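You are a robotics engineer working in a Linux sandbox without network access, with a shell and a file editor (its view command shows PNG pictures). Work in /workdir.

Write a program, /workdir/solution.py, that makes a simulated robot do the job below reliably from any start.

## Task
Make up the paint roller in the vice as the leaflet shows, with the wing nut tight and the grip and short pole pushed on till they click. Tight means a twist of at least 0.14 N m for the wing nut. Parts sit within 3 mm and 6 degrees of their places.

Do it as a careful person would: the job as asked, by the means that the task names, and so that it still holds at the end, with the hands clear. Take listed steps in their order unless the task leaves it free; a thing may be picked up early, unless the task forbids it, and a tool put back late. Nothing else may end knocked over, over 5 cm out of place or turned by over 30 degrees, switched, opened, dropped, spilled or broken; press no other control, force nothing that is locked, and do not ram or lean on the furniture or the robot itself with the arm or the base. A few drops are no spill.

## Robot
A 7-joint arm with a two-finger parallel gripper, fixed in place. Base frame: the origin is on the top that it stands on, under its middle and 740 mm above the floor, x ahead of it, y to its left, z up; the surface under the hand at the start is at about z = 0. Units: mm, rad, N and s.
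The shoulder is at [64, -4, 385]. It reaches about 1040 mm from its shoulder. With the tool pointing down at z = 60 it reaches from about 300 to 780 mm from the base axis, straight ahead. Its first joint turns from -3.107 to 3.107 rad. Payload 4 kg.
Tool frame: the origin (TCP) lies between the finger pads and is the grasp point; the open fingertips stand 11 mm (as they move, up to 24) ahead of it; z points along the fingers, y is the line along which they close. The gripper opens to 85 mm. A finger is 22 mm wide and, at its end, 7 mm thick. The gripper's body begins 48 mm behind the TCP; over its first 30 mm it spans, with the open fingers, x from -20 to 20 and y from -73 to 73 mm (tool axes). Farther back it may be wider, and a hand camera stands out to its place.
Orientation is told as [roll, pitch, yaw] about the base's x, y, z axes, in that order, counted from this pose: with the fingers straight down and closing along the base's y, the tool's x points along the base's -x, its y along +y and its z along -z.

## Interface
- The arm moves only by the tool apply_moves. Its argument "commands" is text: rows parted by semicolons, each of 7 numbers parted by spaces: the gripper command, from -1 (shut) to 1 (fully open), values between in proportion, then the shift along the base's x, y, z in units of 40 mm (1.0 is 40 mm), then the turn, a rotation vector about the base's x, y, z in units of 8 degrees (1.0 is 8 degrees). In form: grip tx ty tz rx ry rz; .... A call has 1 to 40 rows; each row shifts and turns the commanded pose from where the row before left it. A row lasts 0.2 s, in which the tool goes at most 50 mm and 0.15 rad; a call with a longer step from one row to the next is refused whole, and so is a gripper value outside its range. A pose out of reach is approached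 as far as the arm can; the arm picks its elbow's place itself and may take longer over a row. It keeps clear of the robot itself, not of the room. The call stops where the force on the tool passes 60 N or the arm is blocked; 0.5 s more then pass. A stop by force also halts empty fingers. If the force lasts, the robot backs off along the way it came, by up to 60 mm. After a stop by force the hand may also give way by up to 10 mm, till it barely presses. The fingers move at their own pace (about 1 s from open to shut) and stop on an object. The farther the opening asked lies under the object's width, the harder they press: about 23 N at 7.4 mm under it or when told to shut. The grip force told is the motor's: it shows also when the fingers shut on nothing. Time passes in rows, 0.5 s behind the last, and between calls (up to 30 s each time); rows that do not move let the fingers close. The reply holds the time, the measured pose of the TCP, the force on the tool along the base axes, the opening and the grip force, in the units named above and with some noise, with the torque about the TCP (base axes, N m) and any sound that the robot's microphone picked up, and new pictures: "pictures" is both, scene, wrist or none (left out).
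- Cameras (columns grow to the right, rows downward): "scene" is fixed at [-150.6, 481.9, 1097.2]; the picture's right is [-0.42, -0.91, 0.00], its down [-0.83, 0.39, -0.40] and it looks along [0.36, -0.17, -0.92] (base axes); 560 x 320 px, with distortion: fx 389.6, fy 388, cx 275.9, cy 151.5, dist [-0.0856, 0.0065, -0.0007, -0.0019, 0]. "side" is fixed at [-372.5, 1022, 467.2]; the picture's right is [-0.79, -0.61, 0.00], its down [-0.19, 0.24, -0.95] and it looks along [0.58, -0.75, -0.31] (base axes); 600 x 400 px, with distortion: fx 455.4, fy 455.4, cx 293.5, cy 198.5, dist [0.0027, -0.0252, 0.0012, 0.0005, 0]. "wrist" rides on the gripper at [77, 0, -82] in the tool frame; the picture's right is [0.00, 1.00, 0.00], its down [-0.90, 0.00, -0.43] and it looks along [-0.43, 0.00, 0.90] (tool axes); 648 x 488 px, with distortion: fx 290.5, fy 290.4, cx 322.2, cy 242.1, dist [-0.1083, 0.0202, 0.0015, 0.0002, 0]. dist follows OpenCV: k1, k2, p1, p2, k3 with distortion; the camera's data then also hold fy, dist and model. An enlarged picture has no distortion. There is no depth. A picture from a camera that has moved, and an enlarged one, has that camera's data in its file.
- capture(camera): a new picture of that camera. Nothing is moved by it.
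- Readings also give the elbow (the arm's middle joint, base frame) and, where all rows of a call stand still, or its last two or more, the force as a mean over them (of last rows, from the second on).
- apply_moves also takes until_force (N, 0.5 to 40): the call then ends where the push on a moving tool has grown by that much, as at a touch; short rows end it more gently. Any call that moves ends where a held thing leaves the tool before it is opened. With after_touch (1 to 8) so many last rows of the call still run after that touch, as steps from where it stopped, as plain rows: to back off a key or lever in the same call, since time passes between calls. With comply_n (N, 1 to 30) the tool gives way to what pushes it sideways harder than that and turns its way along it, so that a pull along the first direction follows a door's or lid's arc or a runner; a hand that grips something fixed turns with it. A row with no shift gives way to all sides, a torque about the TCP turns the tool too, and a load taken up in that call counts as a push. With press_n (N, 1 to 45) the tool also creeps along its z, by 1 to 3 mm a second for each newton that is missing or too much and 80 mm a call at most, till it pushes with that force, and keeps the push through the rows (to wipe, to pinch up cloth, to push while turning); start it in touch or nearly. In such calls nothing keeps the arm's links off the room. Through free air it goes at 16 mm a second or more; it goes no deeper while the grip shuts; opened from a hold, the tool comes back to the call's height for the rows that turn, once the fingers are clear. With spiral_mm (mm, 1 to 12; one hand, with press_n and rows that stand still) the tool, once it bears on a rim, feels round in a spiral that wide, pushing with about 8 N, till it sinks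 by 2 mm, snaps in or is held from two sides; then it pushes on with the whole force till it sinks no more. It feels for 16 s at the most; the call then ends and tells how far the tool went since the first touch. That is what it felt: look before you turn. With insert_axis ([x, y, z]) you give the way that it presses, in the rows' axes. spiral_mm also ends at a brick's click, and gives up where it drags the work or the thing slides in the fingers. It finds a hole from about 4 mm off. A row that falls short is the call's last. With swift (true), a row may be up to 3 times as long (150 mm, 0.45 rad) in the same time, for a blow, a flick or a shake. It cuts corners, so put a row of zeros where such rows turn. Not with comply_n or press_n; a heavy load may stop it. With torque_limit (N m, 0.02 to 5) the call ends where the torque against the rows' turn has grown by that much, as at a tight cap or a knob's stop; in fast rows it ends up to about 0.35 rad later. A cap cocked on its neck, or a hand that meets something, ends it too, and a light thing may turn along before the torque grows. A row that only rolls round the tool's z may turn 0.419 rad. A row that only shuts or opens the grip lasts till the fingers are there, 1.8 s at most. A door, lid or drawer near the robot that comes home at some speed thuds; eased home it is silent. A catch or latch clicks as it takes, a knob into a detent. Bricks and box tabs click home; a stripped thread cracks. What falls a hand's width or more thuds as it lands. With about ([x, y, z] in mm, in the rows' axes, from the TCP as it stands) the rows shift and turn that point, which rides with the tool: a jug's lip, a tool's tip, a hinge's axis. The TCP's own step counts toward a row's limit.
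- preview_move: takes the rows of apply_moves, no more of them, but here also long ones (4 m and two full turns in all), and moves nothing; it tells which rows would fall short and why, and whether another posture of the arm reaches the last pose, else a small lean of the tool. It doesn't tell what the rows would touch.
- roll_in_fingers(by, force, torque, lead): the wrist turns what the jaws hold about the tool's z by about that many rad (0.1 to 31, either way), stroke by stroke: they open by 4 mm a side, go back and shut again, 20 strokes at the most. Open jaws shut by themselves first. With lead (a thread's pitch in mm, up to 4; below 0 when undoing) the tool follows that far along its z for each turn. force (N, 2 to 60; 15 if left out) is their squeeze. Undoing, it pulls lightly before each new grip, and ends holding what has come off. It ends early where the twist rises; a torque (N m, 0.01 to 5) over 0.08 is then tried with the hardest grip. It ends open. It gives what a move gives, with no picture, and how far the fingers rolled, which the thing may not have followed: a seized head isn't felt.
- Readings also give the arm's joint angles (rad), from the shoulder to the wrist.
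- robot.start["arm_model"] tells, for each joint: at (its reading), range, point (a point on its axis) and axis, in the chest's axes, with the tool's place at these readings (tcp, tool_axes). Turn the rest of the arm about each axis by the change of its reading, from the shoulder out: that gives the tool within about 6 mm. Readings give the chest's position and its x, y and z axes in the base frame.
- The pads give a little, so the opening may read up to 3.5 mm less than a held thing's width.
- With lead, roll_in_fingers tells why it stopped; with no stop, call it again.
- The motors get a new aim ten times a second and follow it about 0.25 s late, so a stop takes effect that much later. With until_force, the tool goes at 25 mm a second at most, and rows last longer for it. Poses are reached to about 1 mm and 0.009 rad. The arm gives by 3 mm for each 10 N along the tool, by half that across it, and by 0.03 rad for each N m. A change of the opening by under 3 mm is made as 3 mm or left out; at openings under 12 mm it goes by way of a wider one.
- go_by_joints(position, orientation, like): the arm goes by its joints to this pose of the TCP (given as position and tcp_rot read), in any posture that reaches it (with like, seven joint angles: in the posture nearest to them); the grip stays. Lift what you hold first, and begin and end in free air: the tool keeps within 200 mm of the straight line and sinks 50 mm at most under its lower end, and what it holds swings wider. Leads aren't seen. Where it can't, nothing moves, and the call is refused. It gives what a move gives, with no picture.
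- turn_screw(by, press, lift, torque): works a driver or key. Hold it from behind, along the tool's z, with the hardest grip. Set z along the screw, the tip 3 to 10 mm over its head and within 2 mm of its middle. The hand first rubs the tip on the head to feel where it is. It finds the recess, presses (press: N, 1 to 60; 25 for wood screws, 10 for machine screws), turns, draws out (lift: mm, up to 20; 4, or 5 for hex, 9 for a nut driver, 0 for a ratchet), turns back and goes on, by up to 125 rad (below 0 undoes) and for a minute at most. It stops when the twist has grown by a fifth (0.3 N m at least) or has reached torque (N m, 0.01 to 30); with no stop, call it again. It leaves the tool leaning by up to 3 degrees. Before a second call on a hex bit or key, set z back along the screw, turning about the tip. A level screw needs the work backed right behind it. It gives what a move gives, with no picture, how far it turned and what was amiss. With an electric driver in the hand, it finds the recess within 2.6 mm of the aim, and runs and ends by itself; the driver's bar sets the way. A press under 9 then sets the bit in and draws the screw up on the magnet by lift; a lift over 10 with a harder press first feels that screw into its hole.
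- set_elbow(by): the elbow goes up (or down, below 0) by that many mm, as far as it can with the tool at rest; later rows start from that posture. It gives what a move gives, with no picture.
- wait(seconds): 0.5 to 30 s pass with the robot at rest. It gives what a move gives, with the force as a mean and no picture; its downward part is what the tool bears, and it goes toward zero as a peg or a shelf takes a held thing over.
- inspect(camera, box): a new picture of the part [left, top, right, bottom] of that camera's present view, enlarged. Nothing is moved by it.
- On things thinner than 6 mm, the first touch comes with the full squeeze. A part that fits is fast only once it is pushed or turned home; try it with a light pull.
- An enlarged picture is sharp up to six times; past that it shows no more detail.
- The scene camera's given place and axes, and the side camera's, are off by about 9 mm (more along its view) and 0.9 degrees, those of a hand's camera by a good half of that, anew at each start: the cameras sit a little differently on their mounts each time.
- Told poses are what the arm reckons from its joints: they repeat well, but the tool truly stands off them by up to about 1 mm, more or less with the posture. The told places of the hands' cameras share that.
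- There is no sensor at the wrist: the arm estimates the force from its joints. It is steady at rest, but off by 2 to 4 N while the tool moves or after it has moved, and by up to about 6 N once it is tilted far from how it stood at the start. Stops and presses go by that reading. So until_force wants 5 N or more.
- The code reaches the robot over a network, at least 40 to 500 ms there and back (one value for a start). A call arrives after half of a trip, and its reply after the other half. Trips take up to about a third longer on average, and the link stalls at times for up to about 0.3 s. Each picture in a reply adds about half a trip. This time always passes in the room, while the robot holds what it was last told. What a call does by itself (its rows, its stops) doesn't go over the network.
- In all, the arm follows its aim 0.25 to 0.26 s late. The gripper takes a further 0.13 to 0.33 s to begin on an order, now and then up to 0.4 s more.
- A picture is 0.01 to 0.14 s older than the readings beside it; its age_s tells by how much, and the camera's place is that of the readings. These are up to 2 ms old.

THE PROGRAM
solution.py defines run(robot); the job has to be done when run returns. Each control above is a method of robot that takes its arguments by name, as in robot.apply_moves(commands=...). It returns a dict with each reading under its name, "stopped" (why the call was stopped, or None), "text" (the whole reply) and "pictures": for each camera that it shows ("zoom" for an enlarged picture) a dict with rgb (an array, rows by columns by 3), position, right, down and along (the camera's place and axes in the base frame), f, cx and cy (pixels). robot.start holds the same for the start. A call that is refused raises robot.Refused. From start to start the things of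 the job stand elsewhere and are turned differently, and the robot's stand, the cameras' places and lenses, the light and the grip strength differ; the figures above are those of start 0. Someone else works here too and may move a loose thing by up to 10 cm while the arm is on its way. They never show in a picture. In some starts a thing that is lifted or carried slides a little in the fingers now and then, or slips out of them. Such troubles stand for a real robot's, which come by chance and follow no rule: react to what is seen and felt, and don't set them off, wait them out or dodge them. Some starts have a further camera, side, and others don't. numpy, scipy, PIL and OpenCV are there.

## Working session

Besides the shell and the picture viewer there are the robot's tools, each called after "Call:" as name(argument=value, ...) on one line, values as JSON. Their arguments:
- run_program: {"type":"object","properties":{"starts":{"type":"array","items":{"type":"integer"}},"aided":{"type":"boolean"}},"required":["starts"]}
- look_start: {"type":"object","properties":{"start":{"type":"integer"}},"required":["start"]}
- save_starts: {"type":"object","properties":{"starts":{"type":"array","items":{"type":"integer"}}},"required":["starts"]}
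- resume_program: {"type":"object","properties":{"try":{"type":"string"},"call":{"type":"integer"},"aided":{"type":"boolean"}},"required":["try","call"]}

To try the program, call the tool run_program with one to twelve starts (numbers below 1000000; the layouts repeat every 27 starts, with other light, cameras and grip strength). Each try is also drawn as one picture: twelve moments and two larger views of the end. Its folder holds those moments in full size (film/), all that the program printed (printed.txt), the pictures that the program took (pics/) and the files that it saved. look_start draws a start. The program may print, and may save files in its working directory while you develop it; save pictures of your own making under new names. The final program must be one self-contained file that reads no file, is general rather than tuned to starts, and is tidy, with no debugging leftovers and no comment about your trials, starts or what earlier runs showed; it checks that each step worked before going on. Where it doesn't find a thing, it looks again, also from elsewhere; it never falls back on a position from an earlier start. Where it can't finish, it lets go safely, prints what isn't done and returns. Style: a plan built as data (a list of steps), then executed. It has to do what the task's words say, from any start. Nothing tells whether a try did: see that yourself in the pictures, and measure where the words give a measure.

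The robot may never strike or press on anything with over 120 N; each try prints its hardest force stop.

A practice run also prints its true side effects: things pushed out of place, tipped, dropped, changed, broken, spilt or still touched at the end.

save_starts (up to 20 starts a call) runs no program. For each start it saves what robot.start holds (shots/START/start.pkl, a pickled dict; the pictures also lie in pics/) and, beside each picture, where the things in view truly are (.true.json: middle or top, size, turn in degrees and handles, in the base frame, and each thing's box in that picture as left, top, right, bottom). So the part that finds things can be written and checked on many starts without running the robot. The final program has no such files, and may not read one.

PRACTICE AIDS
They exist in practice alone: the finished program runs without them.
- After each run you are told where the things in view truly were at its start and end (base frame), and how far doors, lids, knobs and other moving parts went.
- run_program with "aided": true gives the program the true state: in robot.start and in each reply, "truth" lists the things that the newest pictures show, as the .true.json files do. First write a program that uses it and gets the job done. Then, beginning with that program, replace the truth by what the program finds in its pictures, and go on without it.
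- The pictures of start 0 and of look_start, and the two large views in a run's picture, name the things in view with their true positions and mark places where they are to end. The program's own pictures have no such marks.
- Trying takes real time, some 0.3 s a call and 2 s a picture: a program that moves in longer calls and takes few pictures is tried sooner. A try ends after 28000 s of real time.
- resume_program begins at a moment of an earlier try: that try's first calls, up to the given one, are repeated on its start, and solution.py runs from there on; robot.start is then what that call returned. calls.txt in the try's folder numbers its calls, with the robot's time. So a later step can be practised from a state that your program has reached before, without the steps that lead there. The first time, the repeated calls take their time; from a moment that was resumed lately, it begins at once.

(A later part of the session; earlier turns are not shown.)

```bash
cd /workdir && wc -l src/* && cat src/a_head* src/b_kin* src/c_shapes* src/d_things*
```

```text
  114 src/a_head.py
   64 src/b_kin.py
  152 src/c_shapes.py
  115 src/d_things.py
  112 src/e_sight.py
  252 src/f_arm.py
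  168 src/g_top.py
   90 src/h_eyes.py
  255 src/i_scene.py
  152 src/j_grasp.py
  294 src/k_work.py
   46 src/z_plan.py
 1814 total
"""Make up the paint roller that is clamped in the vice.

Order of the leaflet: spacer, lower hub, sleeve, upper hub, wing nut, grip, pole.
Units are mm, rad and N. A frame is a 4 x 4 pose, in the robot's base unless said otherwise.
"""
import itertools
from dataclasses import dataclass, replace

import cv2
import numpy as np
from scipy.optimize import least_squares
from scipy.sparse.csgraph import dijkstra
from scipy.spatial.transform import Rotation

X, Y, UP = np.eye(3)
TOOL_DOWN = np.diag([-1.0, 1.0, -1.0])
inverse = np.linalg.inv


class Failed(Exception):
    """A step did not work."""


# ---------------------------------------------------------------- geometry

def vec(*values):
    return np.array(values, float)


def length(v):
    return np.linalg.norm(v, axis=-1)


def unit(v):
    return v / np.maximum(length(v), 1e-9)[..., None]


def heading(angle):
    """Level unit vector at this angle from the base's x."""
    return vec(np.cos(angle), np.sin(angle), 0)


def bearing(v):
    return np.arctan2(v[1], v[0])


def around(count):
    return np.arange(count) * 2 * np.pi / count


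def ring(radius, count):
    """No shift, and so many level shifts of this length."""
    return [0 * X] + [radius * heading(angle) for angle in around(count)]


def wrap(angle):
    return (angle + np.pi) % (2 * np.pi) - np.pi


def turn(rotation_vector):
    return Rotation.from_rotvec(np.array(rotation_vector, float)).as_matrix()


def turn_between(start, end):
    return Rotation.from_matrix(end @ np.swapaxes(start, -1, -2)).as_rotvec()


def axes_from(z, x):
    """Axes (columns) with this z and an x as near to the given one as can be."""
    z = unit(z)
    x = unit(x - z * np.dot(x, z))
    return np.stack([x, np.cross(z, x), z], -1)


def frame_at(position=(0, 0, 0), axes=np.eye(3)):
    frame = np.zeros(np.broadcast_shapes(np.shape(position)[:-1], axes.shape[:-2]) + (4, 4))
    frame[..., :3, :3], frame[..., :3, 3], frame[..., 3, 3] = axes, position, 1
    return frame


def shifted(frame, shift):
    return frame_at(frame[..., :3, 3] + shift, frame[..., :3, :3])


def spun(frame, angle):
    """The frame turned about its own z."""
    return frame @ frame_at(axes=turn(np.multiply.outer(angle, UP)))


def out_of(frame, points):
    """Points given in a frame (or in each of a stack of frames), in the frame's parent."""
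    origin = frame[:3, 3] if frame.ndim == 2 else frame[..., None, :3, 3]
    return np.asarray(points, float) @ np.swapaxes(frame[..., :3, :3], -1, -2) + origin


def into(frame, points):
    return (points - frame[:3, 3]) @ frame[:3, :3]


def between(start, end, step, angle):
    """Frames on the straight way from start to end, so far apart at most; start is left out."""
    shift, twist = end[:3, 3] - start[:3, 3], turn_between(start[:3, :3], end[:3, :3])
    count = max(1, int(np.ceil(max(length(shift) / step, length(twist) / angle))))
    share = np.arange(1, count + 1)[:, None] / count
    return frame_at(start[:3, 3] + share * shift, turn(share * twist) @ start[:3, :3])


def along_lines(starts, ends, step):
    """Evenly spread points on line segments, and the segments' directions there."""
    counts = np.ceil(length(ends - starts) / step).astype(int)
    which = np.repeat(np.arange(len(counts)), counts)
    share = (np.arange(len(which)) - (np.cumsum(counts) - counts)[which] + 0.5) / counts[which]
    runs = (ends - starts)[which]
    return starts[which] + share[:, None] * runs, unit(runs)


# ---------------------------------------------------------------- kinematics

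class Kinematics:
    """The arm's chain, from robot.start. All methods work on stacks of postures."""

    def __init__(self, start):
        model = start["arm_model"]
        self.zero = np.array(model["at"], float)
        self.limit = np.array(model["range"], float)
        chest = np.array(start["chest position"], float)
        self.points = np.array(model["point"], float) + chest
        self.axes = unit(np.array(model["axis"], float))
        self.tool = frame_at(model["tcp"] + chest, Rotation.from_matrix(np.transpose(model["tool_axes"])).as_matrix())
        self.points, self.axes, self.tool = (a[0] for a in self.chain(np.zeros((1, 7))))
        self.zero = np.zeros(7)
        self.shoulder = vec(*self.points[0, :2], self.points[1, 2])
        self.upper, self.fore, self.hand = np.diff(np.r_[self.points[[1, 3, 5], 2], self.tool[2, 3]])

    def chain(self, q):
        """Points on the joints' axes, those axes, and the tool's frame."""
        rot, shift = np.tile(np.eye(3), (len(q), 1, 1)), np.zeros((len(q), 3))
        points, axes = [], []
        for point, axis, angle in zip(self.points, self.axes, (q - self.zero).T):
            points.append(rot @ point + shift)
            axes.append(rot @ axis)
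            rot = rot @ turn(angle[:, None] * axis)
            shift = points[-1] - rot @ point
        return np.stack(points, 1), np.stack(axes, 1), frame_at(shift, rot) @ self.tool

    def follow(self, q, frame, rounds=3):
        """The postures nearest to q with the tool at this frame, and whether they get there."""
        for left in range(rounds, -1, -1):
            points, axes, tool = self.chain(q)
            tcp = tool[:, :3, 3]
            error = np.c_[(frame[..., :3, 3] - tcp) / 1000, turn_between(tool[:, :3, :3], frame[..., :3, :3])]
            if left:
                jac = np.concatenate([np.cross(axes, tcp[:, None] - points) / 1000, axes], -1)
                square = jac.transpose(0, 2, 1) @ jac + 1e-5 * np.eye(6)
                q = q + np.clip((jac @ np.linalg.solve(square, error[..., None]))[..., 0], -0.5, 0.5)
        return q, np.abs(error).max(-1) < 0.002

    def solve(self, frame, swivel, flip):
        """Postures with the elbow swung by swivel from upright; flip (1 or -1) is the wrist's bend."""
        reach = frame[:3, 3] - self.hand * frame[:3, 2] - self.shoulder
        line, span = unit(reach), length(reach)
        along = (span ** 2 + self.upper ** 2 - self.fore ** 2) / (2 * span)
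        out = turn(np.outer(swivel, line)) @ unit(UP - line * line[2])
        upper = unit(line * along + out * np.sqrt(max(self.upper ** 2 - along ** 2, 1.0)))
        q = np.zeros((len(swivel), 7))
        q[:, 0], q[:, 1] = bearing(upper.T), np.arccos(upper[:, 2])
        rot = turn(q[:, :1] * UP) @ turn(q[:, 1:2] * Y)
        for joint, link, sign in ((2, unit(reach - self.upper * upper), 1), (4, frame[None, :3, 2], flip)):
            local = (link[:, None] @ rot)[:, 0].T
            q[:, joint], q[:, joint + 1] = -bearing(sign * local), sign * np.arccos(np.clip(local[2], -1, 1))
            rot = rot @ turn(-q[:, joint, None] * UP) @ turn(q[:, joint + 1, None] * Y)
        rest = rot.transpose(0, 2, 1) @ frame[:3, :3] @ self.tool[:3, :3].T
        q[:, 6] = -bearing(rest[:, :, 0].T)
        return self.follow(q, frame)

    def room(self, q):
        """How far each posture is from the nearest end of a joint's range."""
        return np.minimum(q - self.limit[:, 0], self.limit[:, 1] - q).min(-1)


# ---------------------------------------------------------------- shapes

def polygon_distance(corners, points):
    """Distance of points in a plane from a polygon; below 0 inside it."""
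    sides = np.roll(corners, -1, 0) - corners
    du, dv = points[:, :1] - corners[:, 0], points[:, 1:] - corners[:, 1]
    share = np.clip((du * sides[:, 0] + dv * sides[:, 1]) / (sides ** 2).sum(1), 0, 1)
    distance = np.hypot(du - share * sides[:, 0], dv - share * sides[:, 1]).min(1)
    crossed = ((dv < 0) != (dv < sides[:, 1])) & (sides[:, 1] * (dv * sides[:, 0] - du * sides[:, 1]) > 0)
    return np.where(crossed.sum(1) % 2, -distance, distance)


class Turned:
    """A round solid about the z of its frame; the outline is a closed list of (radius, height)."""

    def __init__(self, outline, frame=np.eye(4)):
        self.outline, self.frame = np.array(outline, float), frame
        radii, heights = self.outline.T
        self.section = np.stack([np.where(radii > 0, radii, -1000), heights], 1)
        self.low, self.high = vec(-radii.max(), -radii.max(), heights.min()), vec(radii.max(), radii.max(), heights.max())

    def distance(self, points):
        return polygon_distance(self.section, np.stack([length(points[:, :2]), points[:, 2]], 1))

    def edges(self, eye, step):
        """Points and directions on the sharp rims, and on the flanks as outlined from the eye."""
        sides = unit(np.roll(self.outline, -1, 0) - self.outline)
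        bends = (sides * np.roll(sides, 1, 0)).sum(1)
        for (radius, height), end, (dr, dz), bend in zip(self.outline, np.roll(self.outline, -1, 0), sides, bends):
            if radius > 0 and bend < 0.9:
                angles = around(int(2 * np.pi * radius / step) + 4)
                rim = np.stack([np.cos(angles), np.sin(angles), 0 * angles], 1)
                yield radius * rim + height * UP, np.cross(UP, rim)
            graze = dz * radius + dr * (eye[2] - height)
            if radius > 0 and abs(graze) < abs(dz) * length(eye[:2]):
                angle = np.arccos(graze / (dz * length(eye[:2])))
                out = np.array([heading(bearing(eye) + angle), heading(bearing(eye) - angle)])
                yield along_lines(radius * out + height * UP, end[0] * out + end[1] * UP, step)


class Slab:
    """A polygon in the xy plane of its frame, drawn out from z = low to z = high."""

    def __init__(self, outline, low, high, frame=np.eye(4)):
        self.outline, self.frame = np.array(outline, float), frame
        self.low, self.high = vec(*self.outline.min(0), low), vec(*self.outline.max(0), high)

    def distance(self, points):
        gaps = np.stack([polygon_distance(self.outline, points[:, :2]),
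                         np.maximum(self.low[2] - points[:, 2], points[:, 2] - self.high[2])], 1)
        return length(np.maximum(gaps, 0)) + np.minimum(gaps.max(1), 0)

    def edges(self, eye, step):
        low, high = (np.insert(self.outline, 2, z, 1) for z in (self.low[2], self.high[2]))
        yield along_lines(np.r_[low, high, low], np.r_[np.roll(low, 1, 0), np.roll(high, 1, 0), high], step)


def box(xs, ys, zs):
    return Slab([(xs[0], ys[0]), (xs[1], ys[0]), (xs[1], ys[1]), (xs[0], ys[1])], *zs)


def rod(start, end, radius):
    run = vec(*end) - start
    return Turned([(0, 0), (radius, 0), (radius, length(run)), (0, length(run))],
                  frame_at(start, axes_from(run, vec(3, 2, 1))))


@dataclass(frozen=True, eq=False)
class Body:
    """Solids that belong together, at a place."""
    solids: tuple
    step: float = 10.0      # the spacing of points on their edges
    frame: np.ndarray = None
    trim: float = 0.0       # how much smaller they are taken to be

    def at(self, frame):
        return replace(self, frame=frame)

    @property
    def middle(self):
        """The middle of its first solid."""
        solid = self.solids[0]
        return out_of(self.frame @ solid.frame, (solid.low + solid.high) / 2)

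    def distance(self, points, within):
        """Distance of points (n x 3) from the body; exact where it is less than within."""
        nearest = np.full(len(points), np.inf)
        if not len(points):
            return nearest
        low, high = points.min(0), points.max(0)
        for solid in self.solids:
            frame = self.frame @ solid.frame
            middle, half = into(frame, (low + high) / 2), (high - low) / 2 @ np.abs(frame[:3, :3]) + within
            if (middle + half < solid.low).any() or (middle - half > solid.high).any():
                continue
            local = into(frame, points)
            out = np.maximum(solid.low - local, local - solid.high)
            near = np.maximum(np.maximum(out[:, 0], out[:, 1]), out[:, 2]) < within
            if near.any():
                nearest[near] = np.minimum(nearest[near], solid.distance(local[near]))
        return nearest + self.trim

    def edges(self, eye):
        points, directions = [], []
        for solid in self.solids:
            frame = self.frame @ solid.frame
            for local, along in solid.edges(into(frame, eye), self.step):
                points.append(out_of(frame, local))
                directions.append(along @ frame[:3, :3].T)
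        return np.concatenate(points), np.concatenate(directions)


def hidden(eye, points, bodies, caution=0.0):
    """Which points the bodies hide from the eye, or come within this angle of hiding."""
    steps = 0.8 * 1.27 ** np.arange(26)
    samples = (points[:, None] + unit(eye - points)[:, None] * steps[:, None]).reshape(-1, 3)
    nearest = np.min([body.distance(samples, caution * steps[-1]) for body in bodies], 0).reshape(-1, len(steps))
    return ((nearest < caution * steps - 0.15) & (steps < length(eye - points)[:, None])).any(1)


def balls_in(low, high, margin):
    """Balls (x, y, z, radius) that fill a box, and its corners, all grown by the margin."""
    low, high = np.minimum(low, high), np.maximum(low, high)
    radius = (high - low).min() / 2
    spans = [np.linspace(a + radius, b - radius, 1 + int(np.ceil((b - a - 2 * radius) / (1.5 * radius) - 0.01)))
             for a, b in zip(low, high)]
    return ([(*centre, radius + margin) for centre in itertools.product(*spans)]
            + [(*corner, margin) for corner in itertools.product(*zip(low, high))])


def fingertip(opening):
    """How far the fingertips stand ahead of the TCP."""
    return np.interp(opening, [20, 36, 46, 54, 68, 85], [24, 23.5, 22, 20.6, 17.5, 11])


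def hand_balls(opening):
    """The gripper and its camera as balls in the tool's frame."""
    tip, half, wide = fingertip(opening), opening / 2, 57 + opening * 0.19
    balls = [(0, 0, z, 46) for z in (-95, -120, -145, -170)]
    for low, high, margin in (((70, -13, -106), (96, 13, -80), 4), ((30, -45, -157), (73, 45, -137), 4),
                              ((30, -15, -137), (85, 15, -106), 4), ((-54, -19, -115), (-30, 19, -79), 4),
                              ((-20, -wide, -85), (20, wide, -48), 2)):
        balls += balls_in(low, high, margin)
    for side in (1, -1):
        balls += balls_in((-11, side * half, tip - 37), (11, side * (half + 7), tip), 0)
        balls += [(x, side * half, tip - back, 0) for x, back in
                  ((0, 0), (-5.5, 0), (5.5, 0), *itertools.product((-11, 11), (6, 12, 18)))]
        balls += balls_in((-11, side * (half + 2), tip - 40), (11, side * (half + 17), tip - 17), 0)
        balls += balls_in((-18, side * half * 0.8, -52), (18, side * (half + wide + 17) / 2, tip - 42), 1)
    return np.array(balls)


# ---------------------------------------------------------------- the things of the job
# The bench's frame stands on the top under the axle; the shank points along its -y.

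AXLE_TIP, SHANK_TIP, SHANK_HEIGHT = 250.2, 155.3, 148.0
LEVEL = axes_from(-Y, X)
FLIP = turn(np.pi * X)
AXLE = Turned([(0, 45), (3, 45), (3, 53), (6, 53), (6, 55), (3, 55), (3, AXLE_TIP - 2.4), (2, AXLE_TIP), (0, AXLE_TIP)])
SHANK = Turned([(0, 80), (3, 80), (3, 104.2), (5.4, 106.6), (5.4, 109), (3, 109), (3, SHANK_TIP - 2.4), (2, SHANK_TIP),
                (0, SHANK_TIP)], frame_at((0, 0, SHANK_HEIGHT), LEVEL))
WIRE = Body((AXLE, SHANK, rod((0, -70, 47), (0, -70, 141), 3), rod((0, -62, 39), (0, -8, 39), 3),
             rod((0, -70, 141), (0, -78, 148), 3)), 3.0)
VICE = Body((box((-49, 49), (-85, 4), (0, 7.5)), box((3, 9), (-59, -19), (38, 48)), box((-9, -3), (-59, -19), (38, 48)),
             box((-27, 27), (-57, -22), (8, 44)), rod((60, -67, 22), (60, -13, 22), 2),
             rod((27, -40, 22), (62, -40, 22), 3.5)), 5.0)
ROOM = Body((box((325, 900), (-1500, 1500), (0, 1500)), box((-1500, 900), (-1500, -710), (0, 1500)),
             box((120, 325), (500, 1000), (0, 280))))
TOP = Body((box((-435, 325), (-710, 1000), (-40, 0)),))
LEAFLET_FACE = Body((Slab([(0, -212), (305, -212), (305, 212), (0, 212)], -2, 0, frame_at((0, 0, 1.5), turn(-1.052 * Y))),), 12.0)
LEAFLET = Body((Slab([(-1, 0), (196, 0), (151, 268)], -213, 213, frame_at(axes=LEVEL)),))


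@dataclass(frozen=True)
class Hold:
    """A stretch along a part's axis where the pads can take it."""
    width: float
    start: float
    end: float
    cost: float = 0.0


@dataclass(frozen=True, eq=False)
class Part:
    """A loose part; its axis is its z."""
    name: str
    body: Body
    colours: tuple
    rests: tuple            # the frames in which it can lie, the handiest first
    holds: tuple
    seat: np.ndarray        # its frame when in place, in the bench's frame
    out: np.ndarray         # the way off its rod, in the bench's frame
    run: float              # how far that way it leaves the rod
    slide: float = 0.0      # how far it may be left to slide home by itself
    clicks: bool = False
    winged: bool = False    # it is held along its x only
    reverse: np.ndarray = None      # a move that maps it onto itself, end for end
    cradles: tuple = ()     # where along it cradles carry it
    mark: Body = None       # the stretch that has those colours, if not all of it

    def lies(self, rest, count):
        """The frames of a rest, turned so many ways about the vertical where that makes a difference."""
        return spun(frame_at(), around(1 if abs(rest[2, 2]) > 0.9 and not self.winged else count)) @ rest


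def lying(height, middle, tilt=0.0):
    """The frame of a part on its side, with this place on its axis at this height."""
    return frame_at((0, 0, height), LEVEL @ turn(tilt * X)) @ frame_at((0, 0, -middle))


def cradles_at(places):
    return Body(tuple(box((-23, 23), (-30, 17), (place - 7, place + 7)) for place in places))


def tinted(*tint):
    """A colour: it tells how much tones, relative to those of the wooden top, are like it, from 0 to 1."""
    return lambda tones: np.clip(1.4 * (1 - length(tones[..., 1:] - tint) / length(tint)), 0, 1)


def pale(tones):
    return np.clip(-5 * tones[..., 1:].sum(-1), 0, 1) * np.clip(2 * tones[..., 0] + 1, 0, 1)


def bored(tones):
    """How much the cells of a map are like the sleeve's end: a dark bore in a light rim."""
    light = cv2.blur(tones[..., 0], (2, 2))
    rim, bore = ([np.roll(light, shift[:2].round().astype(int), (0, 1)) for shift in ring(cells, 12)[1:]] for cells in (11.5, 6))
    middles = np.clip(4 * np.subtract(rim, bore).min(0) - 1.2, 0, 1.5)
    return cv2.dilate(middles, cv2.getStructuringElement(cv2.MORPH_ELLIPSE, (25, 25)))


GREY, STEEL = tinted(-0.13, -0.25), tinted(-0.05, -0.16)
RED, YELLOW = tinted(0.8, -0.15), tinted(0.09, 0.39)
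WING = [(7, 2.7), (12.9, 5.1), (18, 13.1), (16.9, 21.1), (12.1, 22), (7, 14.3)]
WING_ROLL = 0.31

SPACER = Part("spacer", Body((Turned([(3.45, 1), (4.5, 0), (10.12, 0), (10.12, 10.1), (4.5, 10.1), (3.45, 9.1)]),), 1.5), (GREY,),
              (frame_at(), lying(10, 5)), (Hold(20, 0, 10),), frame_at((0, 0, 55)), UP, AXLE_TIP - 55,
              slide=170, reverse=frame_at((0, 0, 10), FLIP))
LOWER_HUB = Part("lower hub", Body((Turned([(3.4, 1), (5, 0), (23, 0), (23, 8), (18.75, 8), (18.75, 21.75), (16.6, 28),
                                            (5, 28), (3.4, 27)]),), 3.0), (RED,),
                 (frame_at(), lying(20, 14, 0.32), frame_at((0, 0, 28), FLIP)), (Hold(37.5, 9, 22), Hold(46, 0, 8, 0.5)),
                 frame_at((0, 0, 65)), UP, AXLE_TIP - 65, slide=150)
SLEEVE = Part("sleeve", Body((Turned([(19, 0), (20.85, 0), (20.85, 150), (19, 150)]),
                              Turned([(20.85, 0), (25.25, 0), (27.25, 3.5), (27.25, 146.5), (25.25, 150), (20.85, 150)])), 4.0),
              (pale, bored),
              (frame_at(), lying(27, 75)), (Hold(54, 120, 148), Hold(54, 85, 115, 0.5)), frame_at((0, 0, 73)), UP,
              AXLE_TIP - 73, reverse=frame_at((0, 0, 150), FLIP))
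UPPER_HUB = replace(LOWER_HUB, name="upper hub", rests=LOWER_HUB.rests[::-1],
                    holds=(Hold(46, 0, 8),), seat=frame_at((0, 0, 231), FLIP), run=AXLE_TIP - 203, slide=0)
NUT = Part("wing nut", Body((Turned([(3, 0.9), (3.9, 0), (6.95, 0), (6.95, 16.1), (3.9, 16.1), (3, 15.2)]),
                             Slab(WING, -1.5, 1.5, frame_at(axes=LEVEL)),
                             Slab(vec(-1, 1) * WING, -1.5, 1.5, frame_at(axes=LEVEL))), 1.2), (GREY, STEEL),
           (frame_at(), lying(7, 11)), (Hold(36, 10.2, 16.2),), frame_at((0, 0, 238)), UP, AXLE_TIP - 238, winged=True)
GRIP = Part("grip", Body((Turned([(4, 0), (9, 0), (12.1, 6), (13.2, 14), (14, 22), (12.9, 30), (11.7, 38), (12.9, 50),
                                  (14, 62), (14.6, 80), (14.4, 95), (15.2, 108), (15.9, 122), (15.7, 125), (9, 125), (9, 92),
                                  (4, 92)]),), 3.0), (GREY,),
            (lying(14.5, 62, -0.025), lying(30, 62)), (Hold(29, 40, 62), Hold(29, 56, 78, 0.3)),
            frame_at((0, -109, SHANK_HEIGHT), LEVEL), -Y, SHANK_TIP - 109, clicks=True, cradles=(22, 100))
POLE = Part("pole", Body((Turned([(0, 0), (6.5, 0), (8.7, 5), (8.7, 34), (13.2, 34), (13.2, 58), (11, 64), (9.8, 64),
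                                  (9.8, 129), (12.5, 129), (14, 133), (14, 158), (12.3, 163), (12.3, 282), (13.5, 282),
                                  (13.5, 350), (10, 360), (0, 360)]),), 4.0), (YELLOW,),
            (lying(13.8, 180), lying(30, 180)), (Hold(24.6, 169, 191),), frame_at((0, -198.5, SHANK_HEIGHT), LEVEL), -Y, 35.5,
            clicks=True, cradles=(98, 252), mark=Body((rod((0, 0, 163), (0, 0, 282), 12.3),), 4.0))
PARTS = (SLEEVE, POLE, GRIP, LOWER_HUB, UPPER_HUB, SPACER, NUT)
```

```bash
cd /workdir && cat src/e_sight* src/f_arm*
```

```text
# ---------------------------------------------------------------- pictures

class View:
    """A picture with its camera. mount: the camera's shift and turn from its told place, in its own axes."""

    def __init__(self, picture, mount=np.zeros(6), hand=np.zeros((0, 4))):
        self.rgb, self.hand = np.ascontiguousarray(picture["rgb"], np.uint8), hand
        axes = np.array([picture["right"], picture["down"], picture["along"]], float).T
        self.told = frame_at(picture["position"], Rotation.from_matrix(axes).as_matrix())
        self.lens = np.array([[picture["f"], 0, picture["cx"] - 0.5],
                              [0, picture.get("fy", picture["f"]), picture["cy"] - 0.5], [0, 0, 1]], float)
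        self.dist = np.array(picture.get("dist", [0] * 5), float)
        self.remount(mount)
        red, green, blue = cv2.split(np.log(cv2.GaussianBlur(self.rgb.astype(np.float32), (0, 0), 0.7) + 12))
        self.tones = cv2.merge([(red + green + blue) / 3, red - green, green - blue])

    def remount(self, mount):
        self.frame = self.told @ frame_at(mount[:3], turn(mount[3:]))
        self.eye = self.frame[:3, 3]

    def project(self, points):
        """Pixels of points; far outside the picture for what the camera does not face."""
        local = into(self.frame, points)
        x, y = (local[..., k] / np.maximum(local[..., 2], 1e-3) for k in (0, 1))
        k1, k2, p1, p2, k3 = self.dist
        r2 = np.minimum(x * x + y * y, 4)
        gain = 1 + r2 * (k1 + r2 * (k2 + r2 * k3))
        bent = np.stack([x * gain + 2 * p1 * x * y + p2 * (r2 + 2 * x * x),
                         y * gain + 2 * p2 * x * y + p1 * (r2 + 2 * y * y)], -1)
        return np.where(r2[..., None] < 4, bent * np.diag(self.lens)[:2] + self.lens[:2, 2], -1e4)

    def rays(self, pixels):
        pixels = np.asarray(pixels, float)
        flat = cv2.undistortPointsIter(pixels.reshape(-1, 1, 2), self.lens, self.dist, None, None, (3, 20, 1e-5))
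        return unit(np.insert(flat.reshape(pixels.shape), 2, 1, -1) @ self.frame[:3, :3].T)

    def on_level(self, pixels, height):
        rays = self.rays(pixels)
        return self.eye + rays * (height - self.eye[2]) / np.minimum(rays[..., 2:], -1e-3)

    def past_hand(self, rays):
        """Which rays (n x 3) miss the hand."""
        centres = self.hand[:, :3] - self.eye
        reach = rays @ centres.T
        return ~((reach > 0) & (length(centres) ** 2 - reach ** 2 < self.hand[:, 3] ** 2)).any(1)

    def shows(self, points, bodies, caution=0.0):
        """Which points (n x 3) are in the picture, with neither the hand nor a body before them."""
        pixels = self.project(points)
        shown = ((pixels > 2) & (pixels < vec(*self.rgb.shape[1::-1]) - 3)).all(1)
        shown &= self.past_hand(unit(points - self.eye))
        shown[shown] = ~hidden(self.eye, points[shown], bodies, caution)
        return shown

    def sample(self, image, pixels):
        pixels = pixels.astype(np.float32)
        return cv2.remap(image, pixels[..., 0], pixels[..., 1], cv2.INTER_LINEAR, borderMode=cv2.BORDER_REPLICATE)


def nearest_edges(view, points, directions, reach, tint):
    """Look across model edges for edges in the picture.

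    Gives the way across each (in space), how far off the picture's edge lies that way, and how clear it is."""
    across = unit(np.cross(directions, points - view.eye))
    pixels = view.project(points)
    per_mm, along = view.project(points + across) - pixels, view.project(points + directions) - pixels
    pixel = 1 / np.median(length(per_mm))
    reach = max(reach, 2 * pixel)
    step = max(reach / 16, 0.6 * pixel)
    offsets = np.arange(-int(reach / step) - 2, int(reach / step) + 3) * step
    line = pixels[:, None] + offsets[:, None] * per_mm[:, None]
    tones = sum(view.sample(view.tones, line + k * step * along[:, None]) for k in (-2, 0, 2)) / 3
    change = length((tones[:, 2:] - tones[:, :-2]) * tint)
    before, here, after = change[:, :-2], change[:, 1:-1], change[:, 2:]
    clear = here ** 2 / (here ** 2 + 0.05 ** 2) * ((here >= before) & (here > after))
    best = (np.arange(len(points)),
            np.argmax(clear * here ** 0.3 * np.exp(-2 * (offsets[2:-2] / reach) ** 2), 1))
    fine = 0.5 * (before - after)[best] / np.minimum((before + after - 2 * here)[best], -1e-6)
    return across, offsets[2:-2][best[1]] + step * np.clip(fine, -1, 1), clear[best], reach


def fit(body, views, loose, reaches, others=(), about=None, tint=(0.5, 1.5, 1.5)):
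    """Move a body till its edges lie on those of the pictures; gives it and the share of edges found.

    loose: how far it may well be shifted along, and turned about, the axes of the frame `about` (if left out: the
    base's axes through its middle). reaches: how far to look, round by round."""
    about = frame_at(body.middle) if about is None else about
    start, loose, moved = inverse(about) @ body.frame, vec(*loose), np.zeros(6)
    axes, pivot = about[:3, :3], about[:3, 3]
    for reach in reaches:
        rows, gaps, weights, scales = [], [], [], []
        for view in views:
            points, directions = body.edges(view.eye)
            shown = view.shows(points, [body, *others])
            if shown.sum() > 5:
                across, gap, clear, scale = nearest_edges(view, points[shown], directions[shown], reach, tint)
                levers = np.cross(points[shown] - pivot, across)
                rows.append(np.c_[across @ axes, levers @ axes] * loose)
                gaps.append(gap), weights.append(clear), scales.append(0 * gap + scale / 3)
        if not rows:
            return body, 0.0
        rows, gaps, weights, scales = map(np.concatenate, (rows, gaps, weights, scales))
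        change = np.zeros(6)
        for _ in range(5):
            trust = weights / (scales ** 2 + (gaps - rows @ change) ** 2) * 100 / max(len(gaps), 100)
            change = np.linalg.solve((rows.T * trust) @ rows + np.eye(6), (rows.T * trust) @ gaps - moved)
        moved = moved + change
        shift, twist = (moved * loose).reshape(2, 3)
        body = body.at(about @ frame_at(shift, turn(twist)) @ start)
    return body, float(np.mean(weights * np.exp(-0.5 * ((gaps - rows @ change) / scales) ** 2)))


# ---------------------------------------------------------------- the arm

ROOMY = 25.0
OVER_LOOSE_THINGS = 165.0
JOINT_WEIGHTS = vec(1.5, 1.5, 1, 1, 0.7, 0.7, 0.4)
COLUMN = Body((rod((60, 0, 0), (60, 0, 440), 58),), frame=np.eye(4))
STAND = Body((box((-112, 112), (-132, 222), (0, 102)), rod((-60, 175, 0), (-50, 180, 860), 50),
              box((-115, 55), (110, 260), (800, 950))), frame=np.eye(4))


def gaps(points, radii, bodies):
    """For each set of balls (n x m x 3, with m radii): the least gap to the bodies, ROOMY at most."""
    least = np.full(len(points), ROOMY)
    for group in (radii < 12, radii >= 12):
        if group.any():
            chosen = points[:, group]
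            for body in bodies:
                distance = body.distance(chosen.reshape(-1, 3), ROOMY + radii[group].max())
                least = np.minimum(least, (distance.reshape(chosen.shape[:2]) - radii[group]).min(1))
    return least


def lowest(frames, balls):
    """The height of the lowest of the balls, which ride on each of these frames."""
    return (out_of(frames, balls[:, :3])[..., 2] - balls[:, 3]).min(1)


def skin(body):
    """Points all over a body, as balls without size."""
    eyes = out_of(body.frame, [5000 * heading(angle) for angle in around(3)])
    coarse = replace(body, step=9.0)
    return np.insert(np.unique(np.concatenate([coarse.edges(eye)[0] for eye in eyes]).round(1), axis=0), 3, 0, 1)


@dataclass(frozen=True, eq=False)
class Route:
    """A way (frames of the tool, with straight moves between them) and the posture to begin it in."""
    cost: float
    way: np.ndarray
    posture: np.ndarray


class Arm:
    """Moves the arm, clear of the bodies in `things` (name: body)."""

    def __init__(self, robot, things):
        self.robot, self.things, self.kinematics = robot, things, Kinematics(robot.start)
        self.reply, self.opening, self.load, self.heard = robot.start, 85.0, None, ""
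        self.aim, self.chance = self.measured, np.random.default_rng(0)

    @property
    def measured(self):
        return frame_at(self.reply["position"], Rotation.from_euler("xyz", self.reply["tcp_rot"]).as_matrix() @ TOOL_DOWN)

    @property
    def joints(self):
        return np.array(self.reply["joint angles"], float)

    @property
    def width(self):
        return float(self.reply["grip_width"])

    @property
    def force(self):
        return np.array(self.reply.get("mean force", self.reply["contact_force"]), float)

    def bodies(self, skip=()):
        return [COLUMN, STAND] + [body for name, body in self.things.items() if name not in skip]

    def balls(self):
        """The hand as it is now, with what it holds, in the tool's frame."""
        return np.r_[hand_balls(self.width), skin(self.load)] if self.load else hand_balls(self.width)

    def hand_gap(self, frames, balls, skip=()):
        """The gap left round balls that ride on the tool, at each frame; below 0 where they hit the top."""
        above = lowest(frames, balls)
        return np.where(above < -0.2, above, gaps(out_of(frames, balls[:, :3]), balls[:, 3], self.bodies(skip)))

    def link_gap(self, q):
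        """The gap left round the links, for each posture."""
        points, _, tool = self.kinematics.chain(q)
        shoulder, elbow, wrist = points[:, 1], points[:, 3], points[:, 5]
        upper = np.linspace(shoulder, elbow, 9, axis=1)[:, 2:]
        lower = np.concatenate([np.linspace(elbow, wrist, 7, axis=1),
                                np.linspace(wrist, tool[:, :3, 3], 7, axis=1)[:, 1:4]], 1)
        hand = out_of(tool, [(0, 0, -10), (30, 0, -80)])
        folded = length(hand[:, :, None] - upper[:, None]).min((1, 2)) - 135
        return np.min([gaps(upper, np.full(7, 64.0), self.bodies()[1:]), folded, lower[..., 2].min(1) - 60,
                       gaps(lower, np.r_[np.full(7, 58.0), 52, 50, 48], self.bodies())], 0)

    def posture_for(self, way):
        """The best posture in which to begin a way of straight moves, and its cost; None if there is none."""
        swivel = np.tile([0, 0.3, -0.3, 0.6, -0.6, 0.9, -0.9, 1.25, -1.25], 2)
        first, good = self.kinematics.solve(way[0], swivel, np.repeat([1, -1], 9))
        good &= self.kinematics.room(first) > 0.08
        if not good.any():
            return None
        track, cost, good = [first[good]], np.abs(swivel[good]), good[good]
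        for start, end in zip(way, way[1:]):
            for frame in between(start, end, 35, 0.2):
                q, reached = self.kinematics.follow(track[-1], frame)
                good &= reached & (np.abs(q - track[-1]).max(1) < 0.45)
                track.append(q)
        track = np.array(track)
        room = self.kinematics.room(track).min(0)
        gap = self.link_gap(track.reshape(-1, 7)).reshape(len(track), -1).min(0)
        good &= (room > 0.08) & (gap > 0) & (track[..., 3].min(0) > 0.3)
        cost += (0.25 * length((track[0] - self.joints) * JOINT_WEIGHTS) + 4 * np.maximum(0.3 - room, 0)
                 + 1 - gap / ROOMY)
        best = np.argmin(np.where(good, cost, np.inf))
        return (track[0, best], cost[best]) if good[best] else None

    def choose(self, options, slack=1.0):
        """Of options (cost, way), the cheapest route that the arm can follow, or None."""
        best = None
        for cost, way in sorted(options, key=lambda option: option[0]):
            if best and cost + slack >= best.cost:
                break
            found = self.posture_for(way)
            if found and (not best or cost + found[1] < best.cost):
                best = Route(cost + found[1], np.array(way), found[0])
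        return best

    def path_to(self, goal, height):
        """Postures from here to the goal with free straight joint moves between them, or None.

        Away from its ends the path keeps the hand above this height."""
        kinematics, balls, ends = self.kinematics, self.balls(), np.array([self.joints, goal])
        end_tools = kinematics.chain(ends)[2]
        end_gaps = np.minimum(self.hand_gap(end_tools, balls), self.link_gap(ends) + 10)

        def free(q):
            tool = kinematics.chain(q)[2]
            apart = tool[:, None, :3, 3] - end_tools[:, :3, 3]
            needed = np.minimum((end_gaps - 3 + 0.15 * length(apart)).min(1), 18)
            floor = np.minimum((lowest(end_tools, balls) - 5 + 0.8 * length(apart[..., :2])).min(1), height)
            return (np.minimum(self.hand_gap(tool, balls), self.link_gap(q) + 10) > needed) & (lowest(tool, balls) > floor)

        raised = [kinematics.follow(ends, shifted(end_tools, rise * UP - back * end_tools[:, :3, 2]), 8)[0]
                  for rise, back in itertools.product((0, 60, 150, 280), (0, 60, 140))][1:]
        upright = [np.linspace(*ends, 5) * vec(1, 0, 1, 0, 1, 1, 1) + vec(0, lean, 0, bend, 0, 0, 0)
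                   for lean, bend in itertools.product((0.05, 0.4), (0.7, 1.3))]
        middles = ends[0] + self.chance.random((120, 1)) * (ends[1] - ends[0])
        middles += self.chance.normal(size=(120, 7)) * self.chance.random((120, 1)) * 0.7 - vec(0, 0.3, 0, 0.2, 0, 0, 0)
        swung = [ends + angle * joint for angle in (0.25, -0.25, 0.6, -0.6) for joint in np.eye(7)[:3]]
        nodes = np.concatenate(raised + upright + swung + [middles])
        nodes = np.r_[ends, nodes[(kinematics.room(nodes) > 0.06) & free(nodes)]]
        places, checked = kinematics.chain(nodes)[2][:, :3, 3], set()
        spans = length((nodes[:, None] - nodes) * JOINT_WEIGHTS)
        costs = 0.5 * spans + length(places[:, None] - places) / 200 + 0.15
        for _ in range(600):
            total, before = dijkstra(costs, indices=1, return_predecessors=True)
            if not np.isfinite(total[0]):
                break
            path = [0]
            while path[-1] != 1:
                path.append(before[path[-1]])
            for a, b in set(zip(path, path[1:])) - checked:
                if not free(np.linspace(nodes[a], nodes[b], int(6 + spans[a, b] / 0.035))[1:-1]).all():
                    costs[a, b] = costs[b, a] = np.inf
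                    break
                checked.add((a, b))
            else:
                return nodes[path]
        return None

    def travel(self, route):
        """Go through free air to the beginning of a route."""
        for height in (OVER_LOOSE_THINGS, 18, 18):
            path = self.path_to(route.posture, height)
            if path is not None:
                break
        else:
            raise Failed("there is no free way for the arm")
        for start, end in zip(path, path[1:]):
            for q in np.linspace(start, end, 2 + int(np.abs((end - start) * JOINT_WEIGHTS).max() / 0.7))[1:]:
                self.hop(q, route.way[0] if np.allclose(q, route.posture) else None)

    def hop(self, q, frame=None, splits=3):
        """Go by the joints to a posture near by; in shorter hops if the robot refuses."""
        frame = self.kinematics.chain(q[None])[2][0] if frame is None else frame
        angles = Rotation.from_matrix(frame[:3, :3] @ TOOL_DOWN).as_euler("xyz")
        try:
            self.aim = frame
            self.call("go_by_joints", position=frame[:3, 3].tolist(), orientation=angles.tolist(), like=q.tolist())
        except Failed:
            note("hop refused", self.joints, q, self.measured[:3, 3], frame[:3, 3])
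            if not splits:
                raise
            self.hop((self.joints + q) / 2, None, splits - 1)
            self.hop(q, frame, splits - 1)
        self.expect_arrival()

    def call(self, control, **arguments):
        try:
            self.reply = getattr(self.robot, control)(**arguments)
        except self.robot.Refused as refusal:
            self.aim = self.measured
            raise Failed(f"the robot refused a move: {refusal}") from None
        self.heard += str(self.reply.get("heard", ""))
        if self.ended_early:
            self.aim = self.measured

    @property
    def ended_early(self):
        return bool(self.reply["stopped"]) or "out of reach" in self.reply["text"]

    def expect_arrival(self):
        if self.ended_early:
            raise Failed(f"a move ended early: {self.reply['stopped'] or 'out of reach'}")

    def rows(self, frames, rest=1, **options):
        """Lead the tool through these frames, one a row, and rest; tells whether nothing stopped it."""
        grip, rows = self.opening / 42.5 - 1, []
        for frame in [*frames, *[frames[-1] if len(frames) else self.aim] * rest]:
            shift, twist = frame[:3, 3] - self.aim[:3, 3], turn_between(self.aim[:3, :3], frame[:3, :3])
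            rows.append(" ".join(f"{value:.5f}" for value in (grip, *shift / 40, *np.degrees(twist) / 8)))
            self.aim = frame
        for first in range(0, len(rows), 40):
            self.call("apply_moves", commands="; ".join(rows[first:first + 40]), **options)
            if self.ended_early:
                return False
        return True

    def move(self, frame, step=15.0):
        """Go straight to a frame."""
        self.rows(between(self.aim, frame, step, 0.1))
        self.expect_arrival()

    def steer(self, frame):
        """Go straight to a frame near by, and make up for what the arm misses it by."""
        self.move(frame, 6.0)
        for _ in range(2):
            measured = self.measured
            miss, twist = frame[:3, 3] - measured[:3, 3], turn_between(measured[:3, :3], frame[:3, :3])
            if 0.35 < length(miss) + 50 * length(twist) < 3:
                self.move(frame_at(self.aim[:3, 3] + 0.7 * miss, turn(0.7 * twist) @ self.aim[:3, :3]))

    def feel(self, frame, force, step):
        """Go straight toward a frame till the push grows by this force; tells whether it got there."""
        return self.rows(between(self.aim, frame, step, 0.05), 2, until_force=force)

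    def relax(self):
        """Stop pushing on whatever is in touch."""
        self.rows([self.measured])

    def set_opening(self, opening):
        self.opening = float(np.clip(opening, 0, 85))
        self.rows([])
        self.rows([], 2)
```

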